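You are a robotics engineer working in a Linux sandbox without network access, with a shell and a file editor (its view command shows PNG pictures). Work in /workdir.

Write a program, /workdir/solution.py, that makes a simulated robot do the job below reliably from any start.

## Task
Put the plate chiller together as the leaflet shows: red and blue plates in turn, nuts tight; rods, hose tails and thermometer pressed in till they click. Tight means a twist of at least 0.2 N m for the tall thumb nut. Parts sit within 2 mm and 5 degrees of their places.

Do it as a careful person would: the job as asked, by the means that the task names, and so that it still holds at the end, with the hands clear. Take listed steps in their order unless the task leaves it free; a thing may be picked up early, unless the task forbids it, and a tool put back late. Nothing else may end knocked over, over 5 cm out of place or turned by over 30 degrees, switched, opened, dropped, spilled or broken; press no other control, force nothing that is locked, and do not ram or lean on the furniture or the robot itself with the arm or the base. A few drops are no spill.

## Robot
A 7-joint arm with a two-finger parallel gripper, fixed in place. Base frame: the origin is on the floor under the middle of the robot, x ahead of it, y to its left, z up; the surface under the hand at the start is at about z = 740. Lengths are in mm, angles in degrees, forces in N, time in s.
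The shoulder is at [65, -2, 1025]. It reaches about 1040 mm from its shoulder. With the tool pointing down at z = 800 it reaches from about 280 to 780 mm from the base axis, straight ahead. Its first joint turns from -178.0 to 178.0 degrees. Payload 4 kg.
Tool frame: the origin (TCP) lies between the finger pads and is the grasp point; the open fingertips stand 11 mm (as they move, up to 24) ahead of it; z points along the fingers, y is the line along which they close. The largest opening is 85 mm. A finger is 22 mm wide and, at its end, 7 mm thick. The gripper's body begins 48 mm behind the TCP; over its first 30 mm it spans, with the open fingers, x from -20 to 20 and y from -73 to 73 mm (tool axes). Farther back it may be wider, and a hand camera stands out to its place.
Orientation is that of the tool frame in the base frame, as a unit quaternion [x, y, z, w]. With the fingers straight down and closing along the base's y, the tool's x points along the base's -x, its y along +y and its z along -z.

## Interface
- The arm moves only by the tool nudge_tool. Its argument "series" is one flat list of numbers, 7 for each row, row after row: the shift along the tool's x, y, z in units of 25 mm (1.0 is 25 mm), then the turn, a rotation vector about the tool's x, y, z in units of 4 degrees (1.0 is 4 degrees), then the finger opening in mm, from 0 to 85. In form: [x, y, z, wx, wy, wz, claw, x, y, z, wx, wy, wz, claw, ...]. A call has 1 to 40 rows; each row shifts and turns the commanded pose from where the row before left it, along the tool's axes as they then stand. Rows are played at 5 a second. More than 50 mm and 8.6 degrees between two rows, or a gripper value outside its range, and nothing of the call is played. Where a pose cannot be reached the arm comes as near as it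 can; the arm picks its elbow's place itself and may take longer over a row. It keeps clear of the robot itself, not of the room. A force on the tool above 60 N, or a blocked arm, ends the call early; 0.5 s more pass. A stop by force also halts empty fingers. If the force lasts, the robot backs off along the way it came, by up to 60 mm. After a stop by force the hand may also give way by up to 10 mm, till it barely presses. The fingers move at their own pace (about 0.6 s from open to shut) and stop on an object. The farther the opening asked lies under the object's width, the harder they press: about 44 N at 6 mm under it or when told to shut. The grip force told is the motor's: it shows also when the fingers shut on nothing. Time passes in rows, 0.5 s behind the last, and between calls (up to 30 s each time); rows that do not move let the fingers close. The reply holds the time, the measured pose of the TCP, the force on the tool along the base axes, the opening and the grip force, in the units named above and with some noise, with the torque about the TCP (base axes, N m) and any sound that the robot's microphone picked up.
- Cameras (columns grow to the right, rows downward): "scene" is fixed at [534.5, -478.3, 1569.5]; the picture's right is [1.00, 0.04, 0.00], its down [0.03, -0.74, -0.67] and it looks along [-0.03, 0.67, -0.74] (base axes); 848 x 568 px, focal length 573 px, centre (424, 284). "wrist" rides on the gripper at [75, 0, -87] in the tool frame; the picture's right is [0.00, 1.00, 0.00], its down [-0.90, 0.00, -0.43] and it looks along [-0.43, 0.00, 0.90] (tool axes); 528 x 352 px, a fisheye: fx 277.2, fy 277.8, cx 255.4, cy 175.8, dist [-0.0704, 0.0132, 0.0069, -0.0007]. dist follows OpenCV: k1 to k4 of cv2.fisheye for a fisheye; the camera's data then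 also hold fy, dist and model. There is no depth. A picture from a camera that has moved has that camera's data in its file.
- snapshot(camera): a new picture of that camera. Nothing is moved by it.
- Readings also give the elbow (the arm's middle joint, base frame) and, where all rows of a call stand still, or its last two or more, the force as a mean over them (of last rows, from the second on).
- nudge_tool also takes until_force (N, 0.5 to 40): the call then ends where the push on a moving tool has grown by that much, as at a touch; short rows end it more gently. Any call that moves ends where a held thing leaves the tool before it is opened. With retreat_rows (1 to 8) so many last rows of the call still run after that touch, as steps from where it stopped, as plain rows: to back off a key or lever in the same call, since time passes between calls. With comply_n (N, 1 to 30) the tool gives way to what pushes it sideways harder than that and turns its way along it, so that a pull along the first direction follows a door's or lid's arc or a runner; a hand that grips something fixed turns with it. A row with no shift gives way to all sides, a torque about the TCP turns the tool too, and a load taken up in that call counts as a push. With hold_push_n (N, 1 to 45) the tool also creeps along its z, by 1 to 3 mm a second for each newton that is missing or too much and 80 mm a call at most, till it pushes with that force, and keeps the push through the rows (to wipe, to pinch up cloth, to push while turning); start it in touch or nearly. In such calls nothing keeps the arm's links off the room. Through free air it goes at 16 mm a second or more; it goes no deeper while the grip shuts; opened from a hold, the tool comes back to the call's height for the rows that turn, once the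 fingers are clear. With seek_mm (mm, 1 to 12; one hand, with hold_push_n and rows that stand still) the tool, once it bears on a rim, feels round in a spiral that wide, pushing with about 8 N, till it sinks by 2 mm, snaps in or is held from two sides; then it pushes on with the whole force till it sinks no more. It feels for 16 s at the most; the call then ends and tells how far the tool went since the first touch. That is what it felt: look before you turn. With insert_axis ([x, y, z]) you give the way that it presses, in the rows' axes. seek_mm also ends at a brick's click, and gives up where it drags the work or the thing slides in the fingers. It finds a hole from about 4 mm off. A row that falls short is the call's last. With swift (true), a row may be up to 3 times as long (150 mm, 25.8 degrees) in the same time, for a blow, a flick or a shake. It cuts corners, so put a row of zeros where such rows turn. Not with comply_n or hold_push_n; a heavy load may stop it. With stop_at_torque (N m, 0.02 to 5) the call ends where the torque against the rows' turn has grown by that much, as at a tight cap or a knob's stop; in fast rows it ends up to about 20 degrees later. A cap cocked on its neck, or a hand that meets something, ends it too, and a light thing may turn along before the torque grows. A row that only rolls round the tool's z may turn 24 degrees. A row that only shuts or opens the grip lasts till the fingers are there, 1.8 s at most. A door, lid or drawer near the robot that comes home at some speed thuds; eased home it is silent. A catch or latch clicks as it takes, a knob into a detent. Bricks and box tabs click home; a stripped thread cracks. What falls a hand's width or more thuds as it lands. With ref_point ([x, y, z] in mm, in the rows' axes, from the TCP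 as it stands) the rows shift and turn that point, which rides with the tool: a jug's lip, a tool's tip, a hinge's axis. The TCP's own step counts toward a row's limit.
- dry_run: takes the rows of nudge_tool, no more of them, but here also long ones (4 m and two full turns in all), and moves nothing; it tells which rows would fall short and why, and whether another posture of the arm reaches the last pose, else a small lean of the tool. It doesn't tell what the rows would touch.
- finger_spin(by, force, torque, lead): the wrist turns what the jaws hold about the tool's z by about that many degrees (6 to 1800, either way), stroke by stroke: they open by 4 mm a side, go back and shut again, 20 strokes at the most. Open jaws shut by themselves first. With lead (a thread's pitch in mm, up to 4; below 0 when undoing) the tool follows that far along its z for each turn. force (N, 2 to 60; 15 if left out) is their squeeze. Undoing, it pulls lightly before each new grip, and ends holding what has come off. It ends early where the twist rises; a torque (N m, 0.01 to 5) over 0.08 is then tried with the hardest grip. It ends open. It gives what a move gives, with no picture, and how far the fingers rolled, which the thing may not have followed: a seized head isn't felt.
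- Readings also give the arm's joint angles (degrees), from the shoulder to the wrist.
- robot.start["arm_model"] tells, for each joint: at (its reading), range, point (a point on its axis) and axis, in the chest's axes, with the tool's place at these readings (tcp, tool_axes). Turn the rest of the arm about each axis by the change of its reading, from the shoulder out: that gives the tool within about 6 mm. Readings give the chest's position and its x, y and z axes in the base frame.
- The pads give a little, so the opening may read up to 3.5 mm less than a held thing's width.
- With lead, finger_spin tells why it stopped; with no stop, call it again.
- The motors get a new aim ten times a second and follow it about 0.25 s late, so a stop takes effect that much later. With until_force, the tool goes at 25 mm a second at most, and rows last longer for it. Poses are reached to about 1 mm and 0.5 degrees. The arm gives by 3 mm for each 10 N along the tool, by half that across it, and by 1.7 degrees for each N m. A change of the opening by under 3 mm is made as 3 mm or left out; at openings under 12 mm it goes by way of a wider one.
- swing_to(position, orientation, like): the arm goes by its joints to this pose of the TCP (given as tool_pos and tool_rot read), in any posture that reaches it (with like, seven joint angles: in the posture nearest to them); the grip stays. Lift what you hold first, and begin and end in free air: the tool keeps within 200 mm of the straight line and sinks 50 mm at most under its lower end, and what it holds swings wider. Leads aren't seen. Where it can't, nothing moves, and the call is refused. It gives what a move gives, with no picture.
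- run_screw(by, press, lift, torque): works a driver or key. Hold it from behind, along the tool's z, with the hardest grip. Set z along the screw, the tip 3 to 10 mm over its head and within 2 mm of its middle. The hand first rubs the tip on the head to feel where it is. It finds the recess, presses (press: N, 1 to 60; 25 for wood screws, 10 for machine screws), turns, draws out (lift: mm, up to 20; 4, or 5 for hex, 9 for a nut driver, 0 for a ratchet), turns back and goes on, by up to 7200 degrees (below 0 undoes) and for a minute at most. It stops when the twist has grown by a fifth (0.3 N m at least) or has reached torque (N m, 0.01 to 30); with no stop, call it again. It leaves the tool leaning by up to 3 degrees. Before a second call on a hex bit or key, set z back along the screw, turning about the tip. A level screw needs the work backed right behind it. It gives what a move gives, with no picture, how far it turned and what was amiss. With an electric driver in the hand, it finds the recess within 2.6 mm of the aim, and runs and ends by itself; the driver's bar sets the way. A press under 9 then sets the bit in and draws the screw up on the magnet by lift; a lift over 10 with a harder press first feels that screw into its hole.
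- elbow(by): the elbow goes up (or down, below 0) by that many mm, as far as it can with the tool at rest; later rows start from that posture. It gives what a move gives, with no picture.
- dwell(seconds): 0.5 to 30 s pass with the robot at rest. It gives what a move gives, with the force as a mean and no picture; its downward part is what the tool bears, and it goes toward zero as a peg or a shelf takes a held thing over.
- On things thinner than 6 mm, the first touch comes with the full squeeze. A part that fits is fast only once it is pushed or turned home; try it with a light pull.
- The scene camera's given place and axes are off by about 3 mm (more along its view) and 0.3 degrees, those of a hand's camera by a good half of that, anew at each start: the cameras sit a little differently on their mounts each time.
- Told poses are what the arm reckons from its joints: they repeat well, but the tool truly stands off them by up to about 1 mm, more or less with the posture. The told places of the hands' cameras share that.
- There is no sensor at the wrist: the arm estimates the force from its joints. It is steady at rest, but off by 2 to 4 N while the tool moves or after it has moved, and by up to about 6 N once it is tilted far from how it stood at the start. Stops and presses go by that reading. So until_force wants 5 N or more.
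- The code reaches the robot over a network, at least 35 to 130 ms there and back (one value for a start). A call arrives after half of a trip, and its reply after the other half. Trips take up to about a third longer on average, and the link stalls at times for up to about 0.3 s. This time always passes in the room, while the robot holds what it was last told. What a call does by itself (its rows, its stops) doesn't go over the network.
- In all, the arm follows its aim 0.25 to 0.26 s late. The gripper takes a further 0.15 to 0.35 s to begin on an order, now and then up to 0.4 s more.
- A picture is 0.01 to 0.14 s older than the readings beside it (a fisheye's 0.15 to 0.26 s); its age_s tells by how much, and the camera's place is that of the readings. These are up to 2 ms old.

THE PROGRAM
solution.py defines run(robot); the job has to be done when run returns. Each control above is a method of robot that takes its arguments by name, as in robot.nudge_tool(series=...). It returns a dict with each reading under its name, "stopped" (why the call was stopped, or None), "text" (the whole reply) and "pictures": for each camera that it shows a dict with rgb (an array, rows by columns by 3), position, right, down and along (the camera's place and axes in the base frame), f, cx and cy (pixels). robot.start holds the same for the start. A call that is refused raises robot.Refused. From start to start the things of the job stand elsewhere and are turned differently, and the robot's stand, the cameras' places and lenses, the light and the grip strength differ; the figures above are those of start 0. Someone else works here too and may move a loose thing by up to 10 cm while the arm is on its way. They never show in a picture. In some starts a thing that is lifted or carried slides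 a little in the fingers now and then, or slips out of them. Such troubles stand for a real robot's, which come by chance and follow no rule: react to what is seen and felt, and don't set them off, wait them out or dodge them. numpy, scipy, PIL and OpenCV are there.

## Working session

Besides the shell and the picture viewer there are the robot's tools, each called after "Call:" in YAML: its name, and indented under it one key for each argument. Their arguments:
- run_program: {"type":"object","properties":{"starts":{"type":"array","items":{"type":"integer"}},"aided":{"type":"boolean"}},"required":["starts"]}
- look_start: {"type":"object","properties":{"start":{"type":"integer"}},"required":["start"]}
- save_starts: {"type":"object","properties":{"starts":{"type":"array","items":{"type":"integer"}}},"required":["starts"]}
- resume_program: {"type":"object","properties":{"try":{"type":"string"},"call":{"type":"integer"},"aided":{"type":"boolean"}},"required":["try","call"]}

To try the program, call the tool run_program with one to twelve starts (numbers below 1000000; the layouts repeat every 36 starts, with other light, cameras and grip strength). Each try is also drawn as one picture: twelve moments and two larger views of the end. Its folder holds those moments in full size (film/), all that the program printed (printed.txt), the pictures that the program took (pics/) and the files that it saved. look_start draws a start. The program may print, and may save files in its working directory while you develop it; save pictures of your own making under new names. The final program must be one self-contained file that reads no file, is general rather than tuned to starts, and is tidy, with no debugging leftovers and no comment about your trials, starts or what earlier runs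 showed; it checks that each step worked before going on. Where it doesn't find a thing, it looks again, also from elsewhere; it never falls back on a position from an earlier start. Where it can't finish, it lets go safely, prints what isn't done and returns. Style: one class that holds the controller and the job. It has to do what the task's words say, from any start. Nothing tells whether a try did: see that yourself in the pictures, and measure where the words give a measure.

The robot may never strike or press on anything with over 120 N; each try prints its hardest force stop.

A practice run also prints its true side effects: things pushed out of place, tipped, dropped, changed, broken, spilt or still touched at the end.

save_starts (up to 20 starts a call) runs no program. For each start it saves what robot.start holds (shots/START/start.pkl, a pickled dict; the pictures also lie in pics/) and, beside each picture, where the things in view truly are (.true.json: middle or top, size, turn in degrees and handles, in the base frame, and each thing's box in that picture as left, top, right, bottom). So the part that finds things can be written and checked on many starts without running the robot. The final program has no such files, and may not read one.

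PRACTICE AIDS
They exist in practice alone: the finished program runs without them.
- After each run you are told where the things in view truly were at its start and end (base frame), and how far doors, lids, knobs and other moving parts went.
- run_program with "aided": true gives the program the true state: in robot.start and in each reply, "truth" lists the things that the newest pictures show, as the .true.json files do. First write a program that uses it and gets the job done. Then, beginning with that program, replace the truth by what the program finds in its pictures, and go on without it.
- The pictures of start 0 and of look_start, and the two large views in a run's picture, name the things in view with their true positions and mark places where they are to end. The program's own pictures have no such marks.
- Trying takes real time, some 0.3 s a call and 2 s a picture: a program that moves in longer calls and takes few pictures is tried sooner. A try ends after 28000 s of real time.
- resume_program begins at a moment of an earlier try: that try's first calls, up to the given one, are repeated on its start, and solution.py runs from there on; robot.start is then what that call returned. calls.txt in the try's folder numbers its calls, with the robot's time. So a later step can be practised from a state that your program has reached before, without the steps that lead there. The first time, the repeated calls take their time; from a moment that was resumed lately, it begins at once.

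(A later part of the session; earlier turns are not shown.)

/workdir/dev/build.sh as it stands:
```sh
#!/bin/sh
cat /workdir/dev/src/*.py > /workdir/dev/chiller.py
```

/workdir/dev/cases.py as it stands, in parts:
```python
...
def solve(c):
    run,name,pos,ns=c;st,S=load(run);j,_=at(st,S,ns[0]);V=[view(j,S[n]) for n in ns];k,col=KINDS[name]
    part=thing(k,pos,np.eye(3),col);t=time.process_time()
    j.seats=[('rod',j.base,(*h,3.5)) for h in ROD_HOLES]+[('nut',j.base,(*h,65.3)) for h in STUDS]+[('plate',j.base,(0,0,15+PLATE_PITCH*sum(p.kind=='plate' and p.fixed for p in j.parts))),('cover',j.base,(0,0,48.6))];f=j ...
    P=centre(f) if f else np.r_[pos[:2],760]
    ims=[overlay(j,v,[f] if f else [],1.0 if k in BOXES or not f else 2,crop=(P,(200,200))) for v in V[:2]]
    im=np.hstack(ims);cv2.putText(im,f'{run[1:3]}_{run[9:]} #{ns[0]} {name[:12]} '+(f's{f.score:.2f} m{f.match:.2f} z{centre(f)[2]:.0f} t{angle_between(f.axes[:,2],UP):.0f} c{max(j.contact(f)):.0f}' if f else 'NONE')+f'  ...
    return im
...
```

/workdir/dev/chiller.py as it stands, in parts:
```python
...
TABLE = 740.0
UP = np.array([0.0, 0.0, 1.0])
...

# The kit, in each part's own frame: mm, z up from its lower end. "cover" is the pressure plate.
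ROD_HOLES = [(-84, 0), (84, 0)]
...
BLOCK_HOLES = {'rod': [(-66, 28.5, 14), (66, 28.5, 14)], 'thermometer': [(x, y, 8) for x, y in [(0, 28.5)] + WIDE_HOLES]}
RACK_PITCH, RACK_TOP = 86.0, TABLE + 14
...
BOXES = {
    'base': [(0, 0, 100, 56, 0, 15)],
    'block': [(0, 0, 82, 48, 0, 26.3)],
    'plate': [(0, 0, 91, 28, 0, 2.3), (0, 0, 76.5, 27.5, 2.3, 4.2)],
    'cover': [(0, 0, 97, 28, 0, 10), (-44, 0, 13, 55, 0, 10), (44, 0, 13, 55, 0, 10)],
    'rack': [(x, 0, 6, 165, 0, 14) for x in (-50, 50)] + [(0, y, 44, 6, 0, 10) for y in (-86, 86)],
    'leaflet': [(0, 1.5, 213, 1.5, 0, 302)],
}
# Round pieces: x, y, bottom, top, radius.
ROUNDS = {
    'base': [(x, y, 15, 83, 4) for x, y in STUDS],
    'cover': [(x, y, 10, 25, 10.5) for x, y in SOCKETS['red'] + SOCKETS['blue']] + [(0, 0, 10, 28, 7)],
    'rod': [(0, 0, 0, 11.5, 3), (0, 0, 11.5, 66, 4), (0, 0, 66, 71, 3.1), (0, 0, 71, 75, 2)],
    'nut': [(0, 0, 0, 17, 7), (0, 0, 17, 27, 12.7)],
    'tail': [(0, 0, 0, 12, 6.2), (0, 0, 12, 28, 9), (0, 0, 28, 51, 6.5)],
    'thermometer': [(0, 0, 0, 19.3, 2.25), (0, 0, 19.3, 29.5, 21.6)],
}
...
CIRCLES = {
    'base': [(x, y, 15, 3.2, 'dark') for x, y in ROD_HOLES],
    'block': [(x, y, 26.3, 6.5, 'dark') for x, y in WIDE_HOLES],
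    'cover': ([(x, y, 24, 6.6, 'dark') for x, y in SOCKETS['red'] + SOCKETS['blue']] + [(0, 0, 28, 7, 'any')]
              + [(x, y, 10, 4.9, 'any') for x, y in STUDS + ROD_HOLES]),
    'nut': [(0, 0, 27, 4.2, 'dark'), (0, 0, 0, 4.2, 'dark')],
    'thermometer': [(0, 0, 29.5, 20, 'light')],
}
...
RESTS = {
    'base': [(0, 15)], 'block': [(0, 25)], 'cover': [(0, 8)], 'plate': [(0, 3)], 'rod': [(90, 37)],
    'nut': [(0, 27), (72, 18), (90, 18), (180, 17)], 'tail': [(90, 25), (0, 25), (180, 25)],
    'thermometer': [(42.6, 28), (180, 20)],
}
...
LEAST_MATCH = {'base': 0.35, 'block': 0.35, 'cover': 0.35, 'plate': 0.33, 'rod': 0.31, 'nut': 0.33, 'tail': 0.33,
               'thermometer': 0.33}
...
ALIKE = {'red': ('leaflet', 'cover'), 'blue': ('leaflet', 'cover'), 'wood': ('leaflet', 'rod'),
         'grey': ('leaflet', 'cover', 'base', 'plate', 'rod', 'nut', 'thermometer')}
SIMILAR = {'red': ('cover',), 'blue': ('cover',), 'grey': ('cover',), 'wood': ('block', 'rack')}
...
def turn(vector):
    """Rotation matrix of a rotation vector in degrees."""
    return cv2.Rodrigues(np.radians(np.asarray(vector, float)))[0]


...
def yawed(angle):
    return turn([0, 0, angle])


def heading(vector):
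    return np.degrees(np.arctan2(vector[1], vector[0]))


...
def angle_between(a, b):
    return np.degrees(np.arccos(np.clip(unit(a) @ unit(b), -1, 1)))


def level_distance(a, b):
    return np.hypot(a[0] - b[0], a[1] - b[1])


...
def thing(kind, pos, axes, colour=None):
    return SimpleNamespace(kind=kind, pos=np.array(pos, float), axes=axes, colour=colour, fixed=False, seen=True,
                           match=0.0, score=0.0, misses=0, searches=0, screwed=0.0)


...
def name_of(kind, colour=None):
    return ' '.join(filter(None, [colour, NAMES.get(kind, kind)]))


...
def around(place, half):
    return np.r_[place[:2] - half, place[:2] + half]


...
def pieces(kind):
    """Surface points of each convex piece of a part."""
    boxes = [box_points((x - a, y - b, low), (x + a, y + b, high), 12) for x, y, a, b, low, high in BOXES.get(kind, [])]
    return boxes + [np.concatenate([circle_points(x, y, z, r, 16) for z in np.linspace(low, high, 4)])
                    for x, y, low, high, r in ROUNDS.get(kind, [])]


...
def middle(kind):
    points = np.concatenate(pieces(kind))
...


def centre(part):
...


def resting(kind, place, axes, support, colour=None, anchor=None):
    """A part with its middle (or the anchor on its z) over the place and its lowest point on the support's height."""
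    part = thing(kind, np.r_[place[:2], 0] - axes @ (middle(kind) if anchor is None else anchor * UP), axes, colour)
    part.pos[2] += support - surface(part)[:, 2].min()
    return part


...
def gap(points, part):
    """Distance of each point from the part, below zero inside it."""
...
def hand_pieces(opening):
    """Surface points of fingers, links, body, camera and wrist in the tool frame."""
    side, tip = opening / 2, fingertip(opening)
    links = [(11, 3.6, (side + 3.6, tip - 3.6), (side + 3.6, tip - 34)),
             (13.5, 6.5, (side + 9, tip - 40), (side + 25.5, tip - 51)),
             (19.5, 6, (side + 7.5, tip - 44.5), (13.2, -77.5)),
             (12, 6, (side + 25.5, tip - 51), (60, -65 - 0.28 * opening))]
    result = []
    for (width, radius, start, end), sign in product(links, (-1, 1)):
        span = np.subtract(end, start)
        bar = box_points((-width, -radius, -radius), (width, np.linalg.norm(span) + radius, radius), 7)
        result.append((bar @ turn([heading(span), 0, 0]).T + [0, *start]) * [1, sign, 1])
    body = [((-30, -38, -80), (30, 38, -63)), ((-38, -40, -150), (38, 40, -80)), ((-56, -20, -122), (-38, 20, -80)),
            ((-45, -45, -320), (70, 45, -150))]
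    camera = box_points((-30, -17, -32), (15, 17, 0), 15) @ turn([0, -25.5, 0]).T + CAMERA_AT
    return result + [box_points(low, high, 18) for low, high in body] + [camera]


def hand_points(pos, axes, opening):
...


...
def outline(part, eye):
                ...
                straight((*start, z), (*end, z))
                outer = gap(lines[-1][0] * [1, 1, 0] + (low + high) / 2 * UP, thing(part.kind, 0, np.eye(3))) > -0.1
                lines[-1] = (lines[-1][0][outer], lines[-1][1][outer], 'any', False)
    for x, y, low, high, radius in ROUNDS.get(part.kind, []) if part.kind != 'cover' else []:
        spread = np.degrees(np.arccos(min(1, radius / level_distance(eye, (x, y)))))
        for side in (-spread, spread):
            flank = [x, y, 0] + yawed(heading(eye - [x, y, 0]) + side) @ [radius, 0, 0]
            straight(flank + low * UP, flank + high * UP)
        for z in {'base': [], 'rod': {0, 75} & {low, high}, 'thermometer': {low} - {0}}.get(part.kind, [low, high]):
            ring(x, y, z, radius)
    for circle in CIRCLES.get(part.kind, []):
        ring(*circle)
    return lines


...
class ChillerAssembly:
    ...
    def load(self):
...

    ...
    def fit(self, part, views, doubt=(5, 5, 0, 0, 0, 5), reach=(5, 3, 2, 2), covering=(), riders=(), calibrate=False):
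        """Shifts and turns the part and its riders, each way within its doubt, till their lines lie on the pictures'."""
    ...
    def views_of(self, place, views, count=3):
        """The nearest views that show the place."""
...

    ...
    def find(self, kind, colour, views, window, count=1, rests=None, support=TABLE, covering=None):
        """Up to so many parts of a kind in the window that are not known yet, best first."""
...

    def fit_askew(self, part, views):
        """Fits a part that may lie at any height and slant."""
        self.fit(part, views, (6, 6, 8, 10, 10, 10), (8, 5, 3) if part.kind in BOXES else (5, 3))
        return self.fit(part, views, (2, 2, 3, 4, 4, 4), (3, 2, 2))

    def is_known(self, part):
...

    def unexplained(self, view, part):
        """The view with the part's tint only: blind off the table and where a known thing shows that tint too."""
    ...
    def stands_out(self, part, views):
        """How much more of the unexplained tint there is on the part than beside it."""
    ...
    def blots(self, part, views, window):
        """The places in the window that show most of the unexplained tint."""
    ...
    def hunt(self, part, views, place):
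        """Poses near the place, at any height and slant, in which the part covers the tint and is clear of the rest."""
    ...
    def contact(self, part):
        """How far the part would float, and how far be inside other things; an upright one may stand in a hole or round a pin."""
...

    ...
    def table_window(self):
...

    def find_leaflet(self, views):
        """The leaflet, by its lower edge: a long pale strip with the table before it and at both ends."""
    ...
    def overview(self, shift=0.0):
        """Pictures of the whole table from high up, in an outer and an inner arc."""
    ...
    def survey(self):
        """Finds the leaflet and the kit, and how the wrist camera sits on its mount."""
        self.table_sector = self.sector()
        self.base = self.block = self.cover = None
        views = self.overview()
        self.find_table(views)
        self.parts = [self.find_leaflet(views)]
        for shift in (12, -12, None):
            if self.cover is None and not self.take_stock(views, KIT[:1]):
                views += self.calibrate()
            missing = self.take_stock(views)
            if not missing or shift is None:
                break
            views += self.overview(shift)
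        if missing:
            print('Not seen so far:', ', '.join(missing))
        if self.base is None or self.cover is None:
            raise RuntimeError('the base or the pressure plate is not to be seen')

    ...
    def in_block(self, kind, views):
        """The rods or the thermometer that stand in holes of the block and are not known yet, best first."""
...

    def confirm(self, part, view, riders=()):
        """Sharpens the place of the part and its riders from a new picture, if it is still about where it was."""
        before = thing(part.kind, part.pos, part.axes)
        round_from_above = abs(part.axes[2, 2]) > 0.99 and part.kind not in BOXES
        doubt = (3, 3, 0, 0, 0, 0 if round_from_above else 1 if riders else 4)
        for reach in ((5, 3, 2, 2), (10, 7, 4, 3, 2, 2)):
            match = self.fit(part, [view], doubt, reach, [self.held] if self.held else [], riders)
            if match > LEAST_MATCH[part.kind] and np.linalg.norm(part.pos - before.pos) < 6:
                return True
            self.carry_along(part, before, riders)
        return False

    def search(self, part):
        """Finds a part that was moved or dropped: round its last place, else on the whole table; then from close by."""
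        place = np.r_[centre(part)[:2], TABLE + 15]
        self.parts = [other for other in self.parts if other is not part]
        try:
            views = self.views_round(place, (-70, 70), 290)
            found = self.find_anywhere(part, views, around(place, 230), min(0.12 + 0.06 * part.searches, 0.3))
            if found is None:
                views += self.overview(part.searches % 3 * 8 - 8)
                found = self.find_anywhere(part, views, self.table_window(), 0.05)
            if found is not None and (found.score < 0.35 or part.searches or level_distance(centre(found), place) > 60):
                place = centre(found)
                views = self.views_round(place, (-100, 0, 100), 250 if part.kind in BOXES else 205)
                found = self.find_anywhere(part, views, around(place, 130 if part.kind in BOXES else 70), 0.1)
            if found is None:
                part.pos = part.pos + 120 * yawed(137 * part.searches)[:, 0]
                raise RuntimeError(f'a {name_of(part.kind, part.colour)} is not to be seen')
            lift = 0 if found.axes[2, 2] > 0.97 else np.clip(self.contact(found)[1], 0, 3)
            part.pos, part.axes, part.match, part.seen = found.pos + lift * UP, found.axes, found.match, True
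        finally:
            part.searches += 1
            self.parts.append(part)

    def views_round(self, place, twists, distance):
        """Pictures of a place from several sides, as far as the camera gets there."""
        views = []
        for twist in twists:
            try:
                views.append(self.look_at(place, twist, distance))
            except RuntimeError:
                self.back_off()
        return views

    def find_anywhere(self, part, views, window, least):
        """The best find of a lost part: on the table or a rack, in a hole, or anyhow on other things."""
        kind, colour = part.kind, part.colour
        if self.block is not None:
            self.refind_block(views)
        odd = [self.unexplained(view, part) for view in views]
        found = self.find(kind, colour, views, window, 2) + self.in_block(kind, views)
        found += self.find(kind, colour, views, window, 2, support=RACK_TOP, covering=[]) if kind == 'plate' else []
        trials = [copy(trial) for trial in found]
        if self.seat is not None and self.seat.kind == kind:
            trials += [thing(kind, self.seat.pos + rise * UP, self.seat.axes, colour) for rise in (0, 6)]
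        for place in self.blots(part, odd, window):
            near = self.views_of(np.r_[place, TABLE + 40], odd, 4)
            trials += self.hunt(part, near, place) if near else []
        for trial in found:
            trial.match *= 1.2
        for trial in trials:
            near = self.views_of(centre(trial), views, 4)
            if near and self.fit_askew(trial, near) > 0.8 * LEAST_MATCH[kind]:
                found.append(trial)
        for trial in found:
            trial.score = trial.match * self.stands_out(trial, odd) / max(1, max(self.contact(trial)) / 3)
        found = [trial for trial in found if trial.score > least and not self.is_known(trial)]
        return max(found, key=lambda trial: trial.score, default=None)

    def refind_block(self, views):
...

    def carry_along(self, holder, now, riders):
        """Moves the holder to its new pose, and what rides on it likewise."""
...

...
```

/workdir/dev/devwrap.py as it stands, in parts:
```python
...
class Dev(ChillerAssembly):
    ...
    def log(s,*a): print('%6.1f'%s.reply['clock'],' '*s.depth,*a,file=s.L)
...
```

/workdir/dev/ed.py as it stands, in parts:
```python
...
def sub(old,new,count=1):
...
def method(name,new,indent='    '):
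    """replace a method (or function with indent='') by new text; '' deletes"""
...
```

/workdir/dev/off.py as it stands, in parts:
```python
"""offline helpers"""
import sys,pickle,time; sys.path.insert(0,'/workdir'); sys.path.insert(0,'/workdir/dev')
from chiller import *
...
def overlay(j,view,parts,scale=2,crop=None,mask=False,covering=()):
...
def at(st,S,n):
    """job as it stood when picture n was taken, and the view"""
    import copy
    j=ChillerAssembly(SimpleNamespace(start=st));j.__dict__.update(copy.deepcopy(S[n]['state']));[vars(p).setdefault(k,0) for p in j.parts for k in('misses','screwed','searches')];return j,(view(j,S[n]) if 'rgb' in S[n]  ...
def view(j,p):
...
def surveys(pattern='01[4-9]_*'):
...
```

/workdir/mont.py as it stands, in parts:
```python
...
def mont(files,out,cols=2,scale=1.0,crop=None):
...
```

View /workdir/v/a.png

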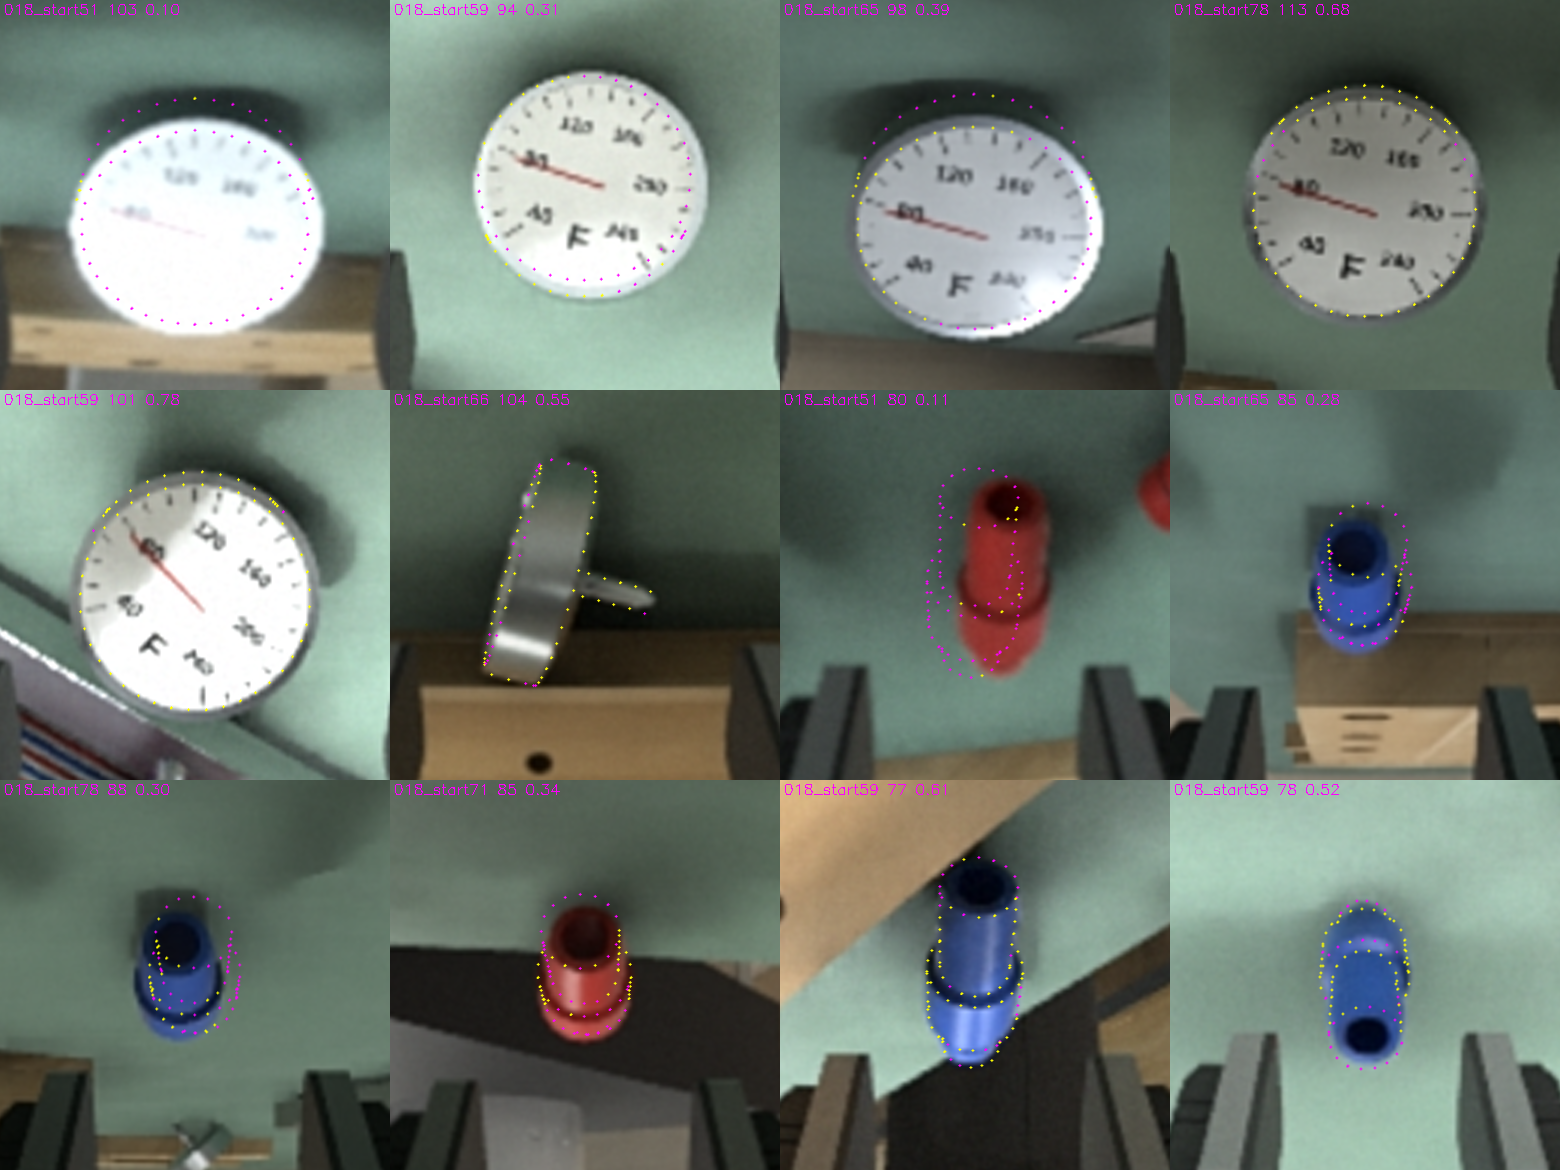

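```bash
cd /workdir; cat > /tmp/e.py <<'E'
import sys; sys.path.insert(0,'/workdir/dev')
from ed import *
sub("'rod': {0, 75} & {low, high}, 'thermometer': {low} - {0}}","'rod': {0, 75} & {low, high}, 'thermometer': {low, high} - {0}}")
E
grep -n "'thermometer': {low}" dev/src/10_head.py; cd dev; cat > /tmp/fitdim.py <<'E'
import sys; sys.path.insert(0,'/workdir/dev')
from off import *
import chiller as C,re,copy as cp
from multiprocessing import Pool
kind=sys.argv[1]
cases=[];cache={}
for l in open('/tmp/conf.txt'):
    run,n,ok=l.split()[:3]
    if ('thermo' in l)!=(kind=='thermometer'): continue
    m=float(l.split()[-1][1:])
    if kind=='tail' and (m<.28 or not run.startswith('018')): continue
    if run=='018_start47' and kind!='tail': continue
    if run not in cache: cache={run:load(run)}
    st,S=cache[run];j,v=at(st,S,int(n[1:]))
    p=min((p for p in j.parts if p.kind==kind and not p.fixed),key=lambda p:np.linalg.norm(centre(p)-j.pos-50*j.axes[:,2]))
    j.parts=[q for q in j.parts if level_distance(q.pos,p.pos)<130]
    cases.append((j,v,p))
cases=cases[::2] if kind=='tail' else cases
print(len(cases))
def setup(x):
    if kind=='tail':
        C.ROUNDS['tail']=[(0,0,0,x['z1'],x['r0']),(0,0,x['z1'],x['z2'],x['rc']),(0,0,x['z2'],x['L'],x['rb'])]
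        C.CIRCLES['tail']=[(0,0,x['L'],x['bore'],'dark'),(0,0,0,x['bore0'],'dark')]
    else:
        C.ROUNDS['thermometer']=[(0,0,0,x['z1'],2.25),(0,0,x['z1'],x['L'],x['r'])]
        C.CIRCLES['thermometer']=[(0,0,x['L'],x['rd'],'light'),(0,0,x['L'],x['r'],'any')]
    C.pieces.cache_clear()
def one(c):
    j,v,p=c;best=None;pos,axes=p.pos,p.axes
    for d in STARTS:
        p.pos,p.axes=pos+np.r_[d,0],axes
        j.fit(p,[v],(3,3,0,0,0,0 if abs(axes[2,2])>.99 else 4))
        if best is None or p.match>best[0]: best=(p.match,p.pos,p.axes)
    p.pos,p.axes=best[1:];return best[0]
def score(x):
    setup(x);keep=[(p.pos,p.axes) for _,_,p in cases];r=np.mean([one(c) for c in cases])
    for (_,_,p),k in zip(cases,keep): p.pos,p.axes=k
    return r
x=dict(z1=12,z2=28,L=51,r0=6.2,rc=9,rb=6.5,bore=4.3,bore0=4.3) if kind=='tail' else dict(z1=19.3,L=29.5,r=21.6,rd=20)
setup(x);STARTS=[(0,0),(3,0),(-3,0),(0,3),(0,-3)]
print(np.round([one(c) for c in cases],2).tolist());STARTS=[(0,0)]
best=score(x);print(best)
for it,st in enumerate((.8,.4,.4,.2)):
    for k in x:
        s=st*(2 if k in('z1','z2','L') else 1)*(0.6 if k[0] in 'rb' else 1)
        with Pool(2) as P: r=P.map(score,[dict(x,**{k:x[k]+d}) for d in (-s,s)])
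        if max(r)>best: best=max(r);x[k]+=(-s,s)[int(np.argmax(r))]
    setup(x);STARTS=[(0,0),(2,0),(-2,0),(0,2),(0,-2)];m=[one(c) for c in cases];STARTS=[(0,0)];best=score(x)
    print({k:round(v,2) for k,v in x.items()},round(best,3),flush=True)
print(np.round(m,2).tolist())
E
OMP_NUM_THREADS=1 timeout 280 python3 /tmp/fitdim.py thermometer; OMP_NUM_THREADS=1 timeout 280 python3 /tmp/fitdim.py tail
```

```text
322:        for z in {'base': [], 'rod': {0, 75} & {low, high}, 'thermometer': {low} - {0}}.get(part.kind, [low, high]):
24
[0.47, 0.62, 0.23, 0.23, 0.26, 0.23, 0.25, 0.24, 0.23, 0.22, 0.24, 0.21, 0.34, 0.36, 0.36, 0.7, 0.46, 0.59, 0.55, 0.58, 0.65, 0.59, 0.67, 0.7]
0.4187312914888098
{'z1': 19.3, 'L': 31.1, 'r': 22.08, 'rd': 20} 0.472
{'z1': 20.1, 'L': 30.3, 'r': 22.08, 'rd': 19.76} 0.528
{'z1': 20.1, 'L': 30.3, 'r': 22.08, 'rd': 19.76} 0.529
{'z1': 20.5, 'L': 30.3, 'r': 21.96, 'rd': 19.76} 0.529
[0.6, 0.68, 0.39, 0.36, 0.4, 0.37, 0.39, 0.32, 0.35, 0.35, 0.4, 0.33, 0.5, 0.53, 0.54, 0.85, 0.59, 0.64, 0.51, 0.52, 0.83, 0.69, 0.8, 0.81]
51
[0.48, 0.55, 0.52, 0.57, 0.48, 0.4, 0.39, 0.39, 0.37, 0.45, 0.55, 0.44, 0.43, 0.54, 0.48, 0.53, 0.56, 0.52, 0.54, 0.52, 0.5, 0.47, 0.48, 0.54, 0.54, 0.43, 0.5, 0.55, 0.54, 0.56, 0.53, 0.51, 0.48, 0.51, 0.49, 0.45, 0.39, 0.58, 0.46, 0.54, 0.48, 0.42, 0.56, 0.53, 0.53, 0.49, 0.47, 0.49, 0.52, 0.38, 0.46]
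0.4977753675542734
{'z1': 13.6, 'z2': 28, 'L': 51, 'r0': 5.72, 'rc': 9, 'rb': 6.02, 'bore': 3.82, 'bore0': 3.82} 0.552
{'z1': 13.6, 'z2': 28, 'L': 51, 'r0': 5.48, 'rc': 8.76, 'rb': 6.02, 'bore': 4.06, 'bore0': 3.58} 0.579
{'z1': 12.8, 'z2': 28, 'L': 51, 'r0': 5.24, 'rc': 8.76, 'rb': 6.02, 'bore': 4.06, 'bore0': 3.34} 0.589
{'z1': 12.8, 'z2': 27.6, 'L': 50.6, 'r0': 5.12, 'rc': 8.76, 'rb': 6.02, 'bore': 3.94, 'bore0': 3.34} 0.596
[0.41, 0.47, 0.57, 0.63, 0.55, 0.54, 0.58, 0.53, 0.55, 0.54, 0.59, 0.54, 0.57, 0.63, 0.53, 0.64, 0.68, 0.59, 0.7, 0.53, 0.63, 0.55, 0.58, 0.67, 0.62, 0.56, 0.6, 0.67, 0.67, 0.66, 0.64, 0.68, 0.62, 0.65, 0.54, 0.65, 0.62, 0.63, 0.59, 0.68, 0.63, 0.58, 0.63, 0.67, 0.63, 0.65, 0.58, 0.61, 0.62, 0.53, 0.58]
```

```bash
cd /workdir; cat > /tmp/e.py <<'E'
import sys; sys.path.insert(0,'/workdir/dev')
from ed import *
sub("    'tail': [(0, 0, 0, 12, 6.2), (0, 0, 12, 28, 9), (0, 0, 28, 51, 6.5)],\n    'thermometer': [(0, 0, 0, 19.3, 2.25), (0, 0, 19.3, 29.5, 21.6)],",
    "    'tail': [(0, 0, 0, 12.5, 5.4), (0, 0, 12.5, 27.8, 8.9), (0, 0, 27.8, 50.8, 6.1)],\n    'thermometer': [(0, 0, 0, 19.7, 2.25), (0, 0, 19.7, 29.8, 22.1)],")
sub("    'thermometer': [(0, 0, 29.5, 20, 'light')],","    'tail': [(0, 0, 50.8, 4, 'dark'), (0, 0, 0, 3.5, 'dark')],\n    'thermometer': [(0, 0, 29.8, 19.9, 'light')],")
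sub("'rod': {0, 75} & {low, high}, 'thermometer': {low} - {0}}","'rod': {0, 75} & {low, high}, 'thermometer': {low, high} if low else []}")
sub("    'leaflet': [(0, 1.5, 213, 1.5, 0, 302)],","    'leaflet': [(0, 1.5, 213, 1.5, 0, 302)],\n    'foot': [(0, 98, 213, 100, 0, 1)],")
sub('''"cover" is the pressure plate.''','''"cover" is the pressure plate,\n# "foot" the sheet on which the leaflet stands.''')
sub("'grey': ('leaflet', 'cover', 'base',","'grey': ('leaflet', 'foot', 'cover', 'base',")
sub("        self.parts = [self.find_leaflet(views)]\n","        leaflet = self.find_leaflet(views)\n        self.parts = [leaflet, thing('foot', leaflet.pos, yawed(heading(leaflet.axes[:, 0])))]\n")
method('confirm','''
    def confirm(self, part, view, riders=()):
        """Sharpens the place of the part and its riders from a new picture, if it is still about where it was."""
        before, best = copy(part), copy(part)
        small = part.kind not in BOXES
        doubt = (3, 3, 0, 0, 0, 0 if small and abs(part.axes[2, 2]) > 0.99 else 1 if riders else 4)
        starts = [(0 * UP, (5, 3, 2, 2)), (0 * UP, (10, 7, 4, 3, 2, 2))]
        starts += [(3.5 * yawed(angle)[:, 0], (5, 3, 2, 2)) for angle in range(0, 360, 90) if small]
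        best.match = least = LEAST_MATCH[part.kind] * (0.85 if small else 1)
        for shift, reach in starts:
            if best.match < (0.55 if small else 0.45):
                self.carry_along(part, thing(part.kind, before.pos + shift, before.axes), riders)
                match = self.fit(part, [view], doubt, reach, [self.held] if self.held else [], riders)
                if match > best.match and np.linalg.norm(part.pos - before.pos) < 7:
                    best = copy(part)
        self.carry_along(part, best, riders)
        part.match = best.match
        return best.match > least
''')
method('refind_block','''
    def refind(self, holder, views):
        """Sharpens where the block or a rack lies, and looks round for a block that is not there any more."""
        near, parts, now = self.views_of(centre(holder), views), self.parts, copy(holder)
        riders = [part for part in parts if holder is self.block and part.kind in BLOCK_HOLES and part.axes[2, 2] > 0.97
                  and gap(part.pos + UP, holder) < 0]
        self.parts = [part for part in parts if not any(part is other for other in [holder] + riders)]
        if near and self.fit(now, near, (6, 6, 0, 0, 0, 3), (8, 5, 3, 2)) < 0.4 and holder is self.block:
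            leaflets = [part for part in parts if part.kind == 'leaflet']
            now = max([now] + self.find('block', None, views, around(holder.pos, 230), covering=leaflets),
                      key=lambda block: block.match)
        self.parts = parts
        if near and now.match > 0.4:
            self.carry_along(holder, now, riders)
''')
sub("""        if self.block is not None:
            self.refind_block(views)
""","""        for holder in [other for other in self.parts if other.kind in ('block', 'rack')]:
            self.refind(holder, views)
""")
E
python3 /tmp/e.py; sh dev/build.sh; cd dev; cat > /tmp/v.py <<'E'
import sys; sys.path.insert(0,'/workdir/dev')
from off import *
import re
from multiprocessing import Pool
def f(run):
    st,S=load(run);out=[]
    for l in open(f'/workdir/runs/{run}/log.txt'):
        m=re.search(r'find_anywhere: .* views (\[.*?\])',l)
        if not m: continue
        ns=eval(m.group(1));j,_=at(st,S,ns[0]);V=[view(j,S[n]) for n in ns];r=''
        for h in [p for p in j.parts if p.kind in('block','rack')]:
            b=copy.copy(h);fits=[];F=j.fit
            def fit(p,*a,**k): x=F(p,*a,**k);fits.append(x);return x
            j.fit=fit;j.refind(h,V);j.fit=F
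            if fits: r+=' %s %.2f%s d%.0f/%.0f'%(h.kind[0],fits[0],'>%.2f'%max(fits[1:]) if len(fits)>1 else '',level_distance(b.pos,h.pos),angle_between(b.axes[:,0],h.axes[:,0]))
        out.append(f'#{ns[0]}x{len(ns)}{r}')
    return run+' '+' | '.join(out[:9])
with Pool(2) as P:
    for r in P.imap(f,surveys('01[78]_*')): print(r)
E
OMP_NUM_THREADS=1 timeout 550 python3 /tmp/v.py
```

```text
017_start36 
017_start37 
017_start39 
017_start40 
017_start41 
017_start42 
017_start43 
017_start45 
017_start46 
017_start49 
017_start54 
017_start57 
018_start47 #77x2 b 0.77 d2/0 r 0.64 d1/0 | #79x3 b 0.82 d4/0 r 0.54 d1/0 | #95x2 b 0.44 d3/0 r 0.70 d2/0 | #97x3 b 0.86 d0/0 r 0.65 d3/0
018_start51 #81x2 b 0.73 d2/0 r 0.68 d2/0 | #88x2 b 0.76 d2/1 r 0.67 d2/0 | #90x3 b 0.77 d3/0 r 0.48 d1/0 | #104x2 b 0.81 d2/0 | #107x2 b 0.81 d2/0 | #109x3 b 0.79 d2/0 | #113x2 b 0.78 d2/0 | #115x3 b 0.75 d2/0 r 0.75 d4/2 | #119x2 b 0.80 d2/1
018_start56 #28x2 r 0.60 d0/0
018_start59 #88x2 b 0.83 d1/0 r 0.75 d8/0 | #95x2 b 0.88 d2/0 r 0.73 d8/0 | #99x2 b 0.89 d1/0 r 0.68 d7/0
018_start65 #86x2 b 0.83 d0/0
018_start66 #22x2 r 0.52 d7/0 | #38x2 r 0.36 d0/0 | #99x2 b 0.87 d1/0 r 0.76 d2/0 | #101x3 b 0.55 d0/0 r 0.63 d2/0 | #105x2 b 0.87 d0/0 r 0.72 d2/0 | #107x3 b 0.85 d0/0 r 0.59 d1/0
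018_start67 #38x2 b 0.76 d1/0 r 0.47 d3/0 | #41x2 b 0.28>0.79 d49/10 r 0.51 d2/0
018_start71 #39x2 b 0.76 d1/0 r 0.68 d1/0 | #41x3 b 0.50 d0/0 r 0.69 d2/0
018_start78 #23x2 r 0.35 d0/0 | #39x2 r 0.41 d4/0 | #48x2 b 0.72 d2/1 | #89x2 b 0.40 d1/1 | #93x2 b 0.79 d0/0 | #95x3 b 0.45 d0/0
018_start85 #39x2 b 0.75 d0/0 r 0.44 d2/0 | #60x2 b 0.72 d1/0 r 0.49 d2/0 | #62x3 b 0.68 d1/0 r 0.62 d3/0
018_start90 #21x2 r 0.49 d1/0 | #42x2 b 0.81 d1/0 r 0.39 d0/0 | #48x2 b 0.49 d2/0 r 0.84 d3/0 | #50x3 b 0.75 d1/0 r 0.69 d2/0 | #61x2 r 0.36 d0/0 | #63x3 r 0.49 d5/2 | #73x2 b 0.41 d1/0 r 0.61 d5/0 | #75x3 b 0.83 d0/0 r 0.62 d7/1 r 0.65 d4/0 | #79x2 r 0.57 d5/1 r 0.65 d4/0
018_start93 #15x2 r 0.46 d1/0 | #18x2 r 0.46 d0/0 | #38x2 b 0.83 d1/0 r 0.43 d2/0 | #40x3 b 0.72 d2/0 r 0.35 d0/0 | #50x2 b 0.75 d1/0 r 0.42 d2/0 | #99x2 b 0.83 d1/0 r 0.53 d1/0 | #101x3 b 0.75 d0/0
```

```bash
cd /workdir; cat > /tmp/e.py <<'E'
import sys; sys.path.insert(0,'/workdir/dev')
from ed import *
method('refind','''
    def refind(self, holder, views):
        """Sharpens where the block or a rack lies, and looks round for a block that is not there any more."""
        near, parts, now = self.views_of(centre(holder), views), self.parts, copy(holder)
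        riders = [part for part in parts if holder is self.block and part.kind in BLOCK_HOLES and part.axes[2, 2] > 0.97
                  and gap(part.pos + UP, holder) < 0]
        self.parts = [part for part in parts if not any(part is other for other in [holder] + riders)]
        if near and self.fit(now, near, (6, 6, 0, 0, 0, 3), (8, 5, 3, 2)) < 0.6 and holder is self.block:
            leaflets = [part for part in parts if part.kind == 'leaflet']
            for block in self.find('block', None, views, around(holder.pos, 230), covering=leaflets):
                now = block if block.match > max(0.55, now.match + 0.1) else now
        self.parts = parts
        if near and now.match > 0.4:
            self.carry_along(holder, now, riders)
''')
method('search','''
    def search(self, part):
        """Finds a part that was moved or dropped: round its last place, else on the whole table."""
        place, aside = np.r_[centre(part)[:2], TABLE + 15], (0, 1, -1)[part.searches % 3]
        self.parts = [other for other in self.parts if other is not part]
        try:
            views = self.views_round(place, (45 * aside - 70, 45 * aside + 70), 290)
            leads = self.find_anywhere(part, views, around(place, 230))
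            if leads and leads[0].score > 0.35 and not part.searches and level_distance(centre(leads[0]), place) < 60:
                finds = leads[:1]
            else:
                finds = self.follow_up(part, [lead for lead in leads if lead.score > 0.12], aside)
            if not any(map(is_certain, finds)):
                views += self.overview(8 * aside)
                leads = [lead for lead in self.find_anywhere(part, views, self.table_window())
                         if all(level_distance(centre(lead), centre(find)) > 40 for find in finds)]
                finds += self.follow_up(part, leads, aside)
            if not finds:
                raise RuntimeError(f'a {name_of(part.kind, part.colour)} is not to be seen')
            found = max(finds, key=lambda find: find.score)
            part.stays = part.searches > 0 and found.match > 0.4 and np.linalg.norm(found.pos - part.pos) < 5
            lift = 0 if found.axes[2, 2] > 0.97 else np.clip(self.contact(found)[1], 0, 3)
            part.pos, part.axes, part.match, part.seen = found.pos + lift * UP, found.axes, found.match, True
        finally:
            part.searches += 1
            self.parts.append(part)

    def follow_up(self, part, leads, aside):
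        """Looks at the best leads from close by, till one is certain; gives what is found at them."""
        finds, large = [], part.kind in BOXES
        for lead in leads[:2]:
            if not any(map(is_certain, finds)):
                views = self.views_round(centre(lead), (-100, 45 * aside, 100), 250 if large else 205 - 20 * aside)
                close = self.find_anywhere(part, views, around(centre(lead), 130 if large else 70), [lead])
                finds += [find for find in close[:1] if find.score > 0.1]
        return finds
''')
method('find_anywhere','''
    def find_anywhere(self, part, views, window, leads=()):
        """Finds of a lost part on the table or a rack, in a hole, or anyhow on other things; the best first."""
        kind, colour = part.kind, part.colour
        for holder in [other for other in self.parts if other.kind in ('block', 'rack')]:
            self.refind(holder, views)
        odd = [self.unexplained(view, part) for view in views]
        found = self.find(kind, colour, views, window, 2) + self.in_block(kind, views)
        found += self.find(kind, colour, views, window, 2, support=RACK_TOP, covering=[]) if kind == 'plate' else []
        trials = [copy(trial) for trial in [*found, *leads]]
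        if self.seat is not None and self.seat.kind == kind:
            trials += [thing(kind, self.seat.pos + rise * UP, self.seat.axes, colour) for rise in (0, 6)]
        for place in self.blots(part, odd, window):
            near = self.views_of(np.r_[place, TABLE + 40], odd, 4)
            trials += self.hunt(part, near, place) if near else []
        for trial in found:
            trial.match *= 1.2
        found = self.ranked(found + self.fitting(trials, views), odd)
        for stage in range(3 if leads else 1):
            if found and kind not in BOXES and found[0].match < 0.55:
                found = self.ranked(found + self.fitting(self.tumbled(found[0], stage + 3 * part.searches), views), odd)
        return found

    def fitting(self, trials, views):
        """Those of the poses, at any height and slant, whose lines can be brought onto the pictures'."""
        for trial in trials:
            near, trial.match = self.views_of(centre(trial), views, 4), 0.0
            if near and self.fit(trial, near, (6, 6, 8, 10, 10, 10), (8, 5, 3) if trial.kind in BOXES else (5, 3)):
                self.fit(trial, near, (2, 2, 3, 4, 4, 4), (3, 2, 2))
        return [trial for trial in trials if trial.match > 0.8 * LEAST_MATCH[trial.kind]]

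    def ranked(self, finds, views):
        """The best find at each place, by its lines, its tint and how it rests; the best first."""
        for find in finds:
            find.score = find.match * self.stands_out(find, views) / max(1, max(self.contact(find)) / 3)
        return spaced([find for find in finds if find.score > 0.05 and not self.is_known(find)], lambda find: -find.score)

    def tumbled(self, part, seed):
        """The part turned at random about its middle, to tilts like those at which it can lie."""
        random, trials = np.random.default_rng(seed), []
        for yaw in np.arange(0, 360, 9) + random.uniform(0, 9):
            axes = yawed(yaw) @ turn([0, random.choice([tilt for tilt, _ in RESTS[part.kind] if tilt % 180])
                                      + random.normal(0, 8), 0])
            trials.append(thing(part.kind, random.normal(centre(part), 3) - axes @ middle(part.kind), axes, part.colour))
        return trials
''')
method('fit_askew','')
sub('''        result = []
        for part in sorted(found, key=lambda part: -part.score * part.match):
            if all(level_distance(centre(part), centre(other)) > (50 if kind in BOXES else 18) for other in result):
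                result.append(part)
        return result[:count]
''','''        return spaced(found, lambda part: -part.score * part.match)[:count]
''')
sub('''def resting(kind,''','''def spaced(finds, order):
    """The finds in that order, without those at the place of an earlier one."""
    result = []
    for find in sorted(finds, key=order):
        if all(level_distance(centre(find), centre(other)) > (50 if find.kind in BOXES else 18) for other in result):
            result.append(find)
    return result


def is_certain(find):
    return find.score > 0.33 or find.score > 0.18 and find.match > 0.45


def resting(kind,''')
sub("fixed=False, seen=True,\n                           match=0.0,","fixed=False, seen=True,\n                           stays=False, match=0.0,")
E
python3 /tmp/e.py; sh dev/build.sh; cd dev; sed -i "s/for k in('misses','screwed','searches')\]/for k in('misses','screwed','searches','stays')];j.parts+=[thing('foot',p.pos,yawed(heading(p.axes[:,0]))) for p in j.parts[:1] if not any(q.kind=='foot' for q in j.parts)]/" off.py; cat > /tmp/v.py <<'E'
import sys; sys.path.insert(0,'/workdir/dev')
from off import *
import re
from multiprocessing import Pool
def f(c):
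    run,kind,col,ns,pos,close=c
    st,S=load(run);j,_=at(st,S,ns[0]);V=[view(j,S[n]) for n in ns];part=thing(kind,pos,np.eye(3),col);t=time.process_time()
    lead=thing(kind,pos,np.eye(3),col)
    F=j.find_anywhere(part,V,around(part.pos,70 if close else 230) if len(ns)<5 else j.table_window(),[lead] if close else []);t=time.process_time()-t
    f=F[0] if F else None
    P=centre(f) if f else part.pos
    im=np.hstack([overlay(j,v,[f] if f else [],2,crop=(P,(200,200))) for v in V[:2]])
    cv2.putText(im,f'#{ns[0]}x{len(ns)} '+(f's{f.score:.2f} m{f.match:.2f} z{centre(f)[2]:.0f} t{angle_between(f.axes[:,2],UP):.0f} c{max(j.contact(f)):.0f}' if f else 'NONE')+f' {t:.0f}s',(2,11),0,.4,(255,0,255),1)
    print(ns[0],[(centre(x).round().tolist(),round(x.score,2),round(x.match,2)) for x in F[:3]])
    return im
r='018_start90'
C=[(r,'nut',None,ns,p,c) for ns,p,c in [([61,62],(457,471,760),0),([63,64,65],(255,590,760),1),([73,74],(495,250,805),0),([75,76,77],(501,283,810),1),([79,80],(501,283,810),0),([81,82,83],(497,278,810),1),([85,86],(501,283,810),0),([87,88,89],(497,278,810),1),([91,92],(497,278,810),0),(list(range(91,100)),(497,278,810),0),([149,150],(250,597,750),0),([151,152,153],(250,597,750),1)]]
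C+=[('018_start47','thermometer',None,[95,96],(0,0,0),0),('018_start47','thermometer',None,[97,98,99],(0,0,0),1)][:0]
with Pool(2) as P: mont(P.map(f,C),'/workdir/v/a.png',4)
E
OMP_NUM_THREADS=1 timeout 550 python3 /tmp/v.py
```

```text
73 [([496.0, 287.0, 817.0], np.float32(0.15), 0.3)]
75 [([497.0, 281.0, 812.0], np.float32(0.23), 0.48)]
85 [([497.0, 280.0, 810.0], np.float32(0.32), 0.55)]
87 [([497.0, 281.0, 812.0], np.float32(0.24), 0.51)]
149 [([252.0, 599.0, 752.0], np.float32(0.34), 0.54), ([463.0, 717.0, 751.0], np.float32(0.24), 0.43)]
151 [([252.0, 599.0, 752.0], np.float32(0.35), 0.56)]
61 [([253.0, 597.0, 753.0], np.float32(0.29), 0.57), ([268.0, 585.0, 774.0], np.float64(0.05), 0.33)]
63 [([252.0, 599.0, 752.0], np.float32(0.32), 0.52)]
79 [([498.0, 279.0, 809.0], np.float32(0.3), 0.54)]
81 [([498.0, 281.0, 811.0], np.float32(0.22), 0.49)]
91 [([498.0, 280.0, 809.0], np.float32(0.27), 0.51)]
91 [([497.0, 280.0, 811.0], np.float32(0.28), 0.48), ([-14.0, 575.0, 754.0], np.float32(0.08), 0.27)]
```

View /workdir/v/a.png

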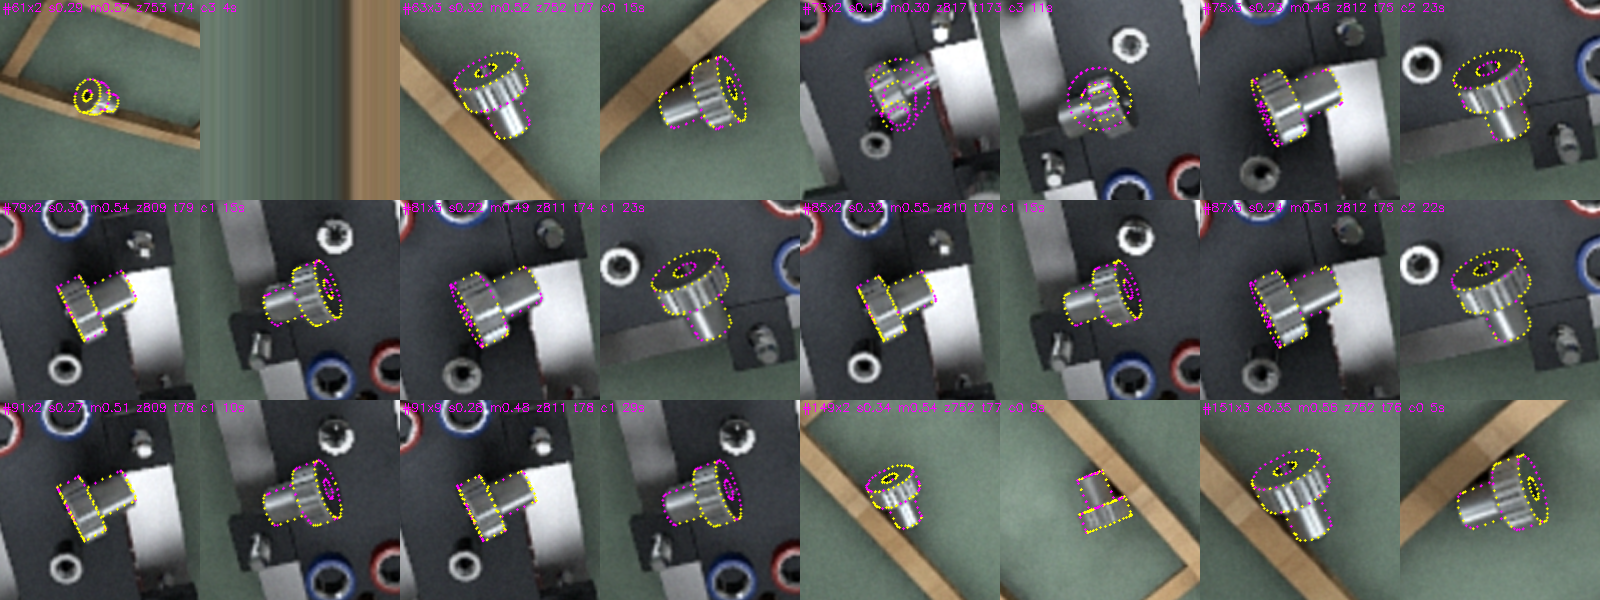

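```bash
cd /workdir/dev; cat > /tmp/v.py <<'E'
import sys; sys.path.insert(0,'/workdir/dev')
from off import *
st,S=load('018_start90');j,v=at(st,S,90)
nut=min((p for p in j.parts if p.kind=='nut' and not p.fixed),key=lambda p:np.linalg.norm(p.pos-j.pos))
j.confirm(nut,v);print(nut.pos,nut.match,j.axes.round(2))
for z in (835,828.8,824):
    H=hand_points(np.array([499.5,283.5,z]),j.axes,41.6)
    print(z,H[:,2].min(),[(p.kind,round(gap(H,p).min(),1),((H[gap(H,p).argmin()]-j.cover.pos)@j.cover.axes).round(1).tolist()) for p in j.parts if gap(H,p).min()<8])
print((centre(nut)-j.cover.pos)@j.cover.axes)
im=overlay(j,v,[nut,j.cover],3);cv2.imwrite('/workdir/v/a.png',im)
E
python3 /tmp/v.py; grep -h "fingers met" ../runs/01[678]*/log.txt -B2 | cut -c1-170 | head -60
```

```text
[489.9 268.8 807.2] 0.5541361693181716 [[ 0.6  0.8 -0. ]
 [ 0.8 -0.6 -0. ]
 [-0.  -0.  -1. ]]
835 812.7967277688659 [('cover', np.float64(1.6), [52.1, -16.7, 24.2]), ('nut', np.float64(7.9), [44.1, -12.5, 24.2])]
828.8 806.5967277688659 [('cover', np.float64(1.6), [52.1, -16.7, 24.3]), ('nut', np.float64(7.9), [44.1, -12.5, 24.3])]
824 801.7967277688659 [('cover', np.float64(1.6), [52.1, -16.7, 25.8]), ('nut', np.float64(7.9), [45.0, -17.9, 19.5])]
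[ 24.6 -20.4  21.6]
 438.1          > [ 535.3 -119.6  787.3] F [-0.2, 1.2, -0.1] g 24.4 ['stopped in row 7: touch']
 438.1     feel: short 9.7 at [ 535.3 -119.6  787.3] e[-1.1 -0.6  9.7] (5.0, 3.0)
 438.1     !! take the fingers met something beside the guide rod [ 535.3 -119.6  787.3] [-15.7  38.6   3.8 108.3 -21.7  24.6  52.3]
--
2064.4          > [632.8 -77.7 776.9] F [1.4, -2.5, 0.9] g 34.4 ['stopped in row 5: touch']
2064.4     feel: short 10.9 at [632.8 -77.7 776.9] e[ 0.2  0.  10.9] ()
2064.4     !! take the fingers met something beside the red hose tail [632.8 -77.7 776.9] [ -1.1  52.4  12.7  76.9 -12.7  52.   41.6]
--
2102.2          > [633.3 -77.7 777. ] F [-0.3, -0.6, 2.7] g 34.4 ['stopped in row 5: touch']
2102.2     feel: short 11.0 at [633.3 -77.7 777. ] e[ 0.5 -0.  11. ] ()
2102.2     !! take the fingers met something beside the red hose tail [633.3 -77.7 777. ] [ -1.   52.4  12.8  76.8 -12.7  52.   42.1]
--
2142.2          > [634.2 -77.1 776.8] F [0.0, -1.0, 0.9] g 34.4 ['stopped in row 5: touch']
2142.2     feel: short 10.8 at [634.2 -77.1 776.8] e[ 0.6  0.3 10.8] ()
2142.2     !! take the fingers met something beside the red hose tail [634.2 -77.1 776.8] [ -0.9  52.3  12.7  77.1 -12.7  51.5  41.6]
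2142.2  !! GIVEN UP tail the fingers met something beside the red hose tail
--
1181.3           > [499.5 283.5 828.8] F [2.9, -0.5, 0.3] g 41.6 ['stopped in row 7: touch']
1181.3      feel: short 4.6 at [499.5 283.5 828.8] e[-0.3  0.2  4.6] ()
1181.3      !! take the fingers met something beside the thumb nut [499.5 283.5 828.8] [31.2 42.  -2.6 87.5  2.4 50.7 19.8]
```

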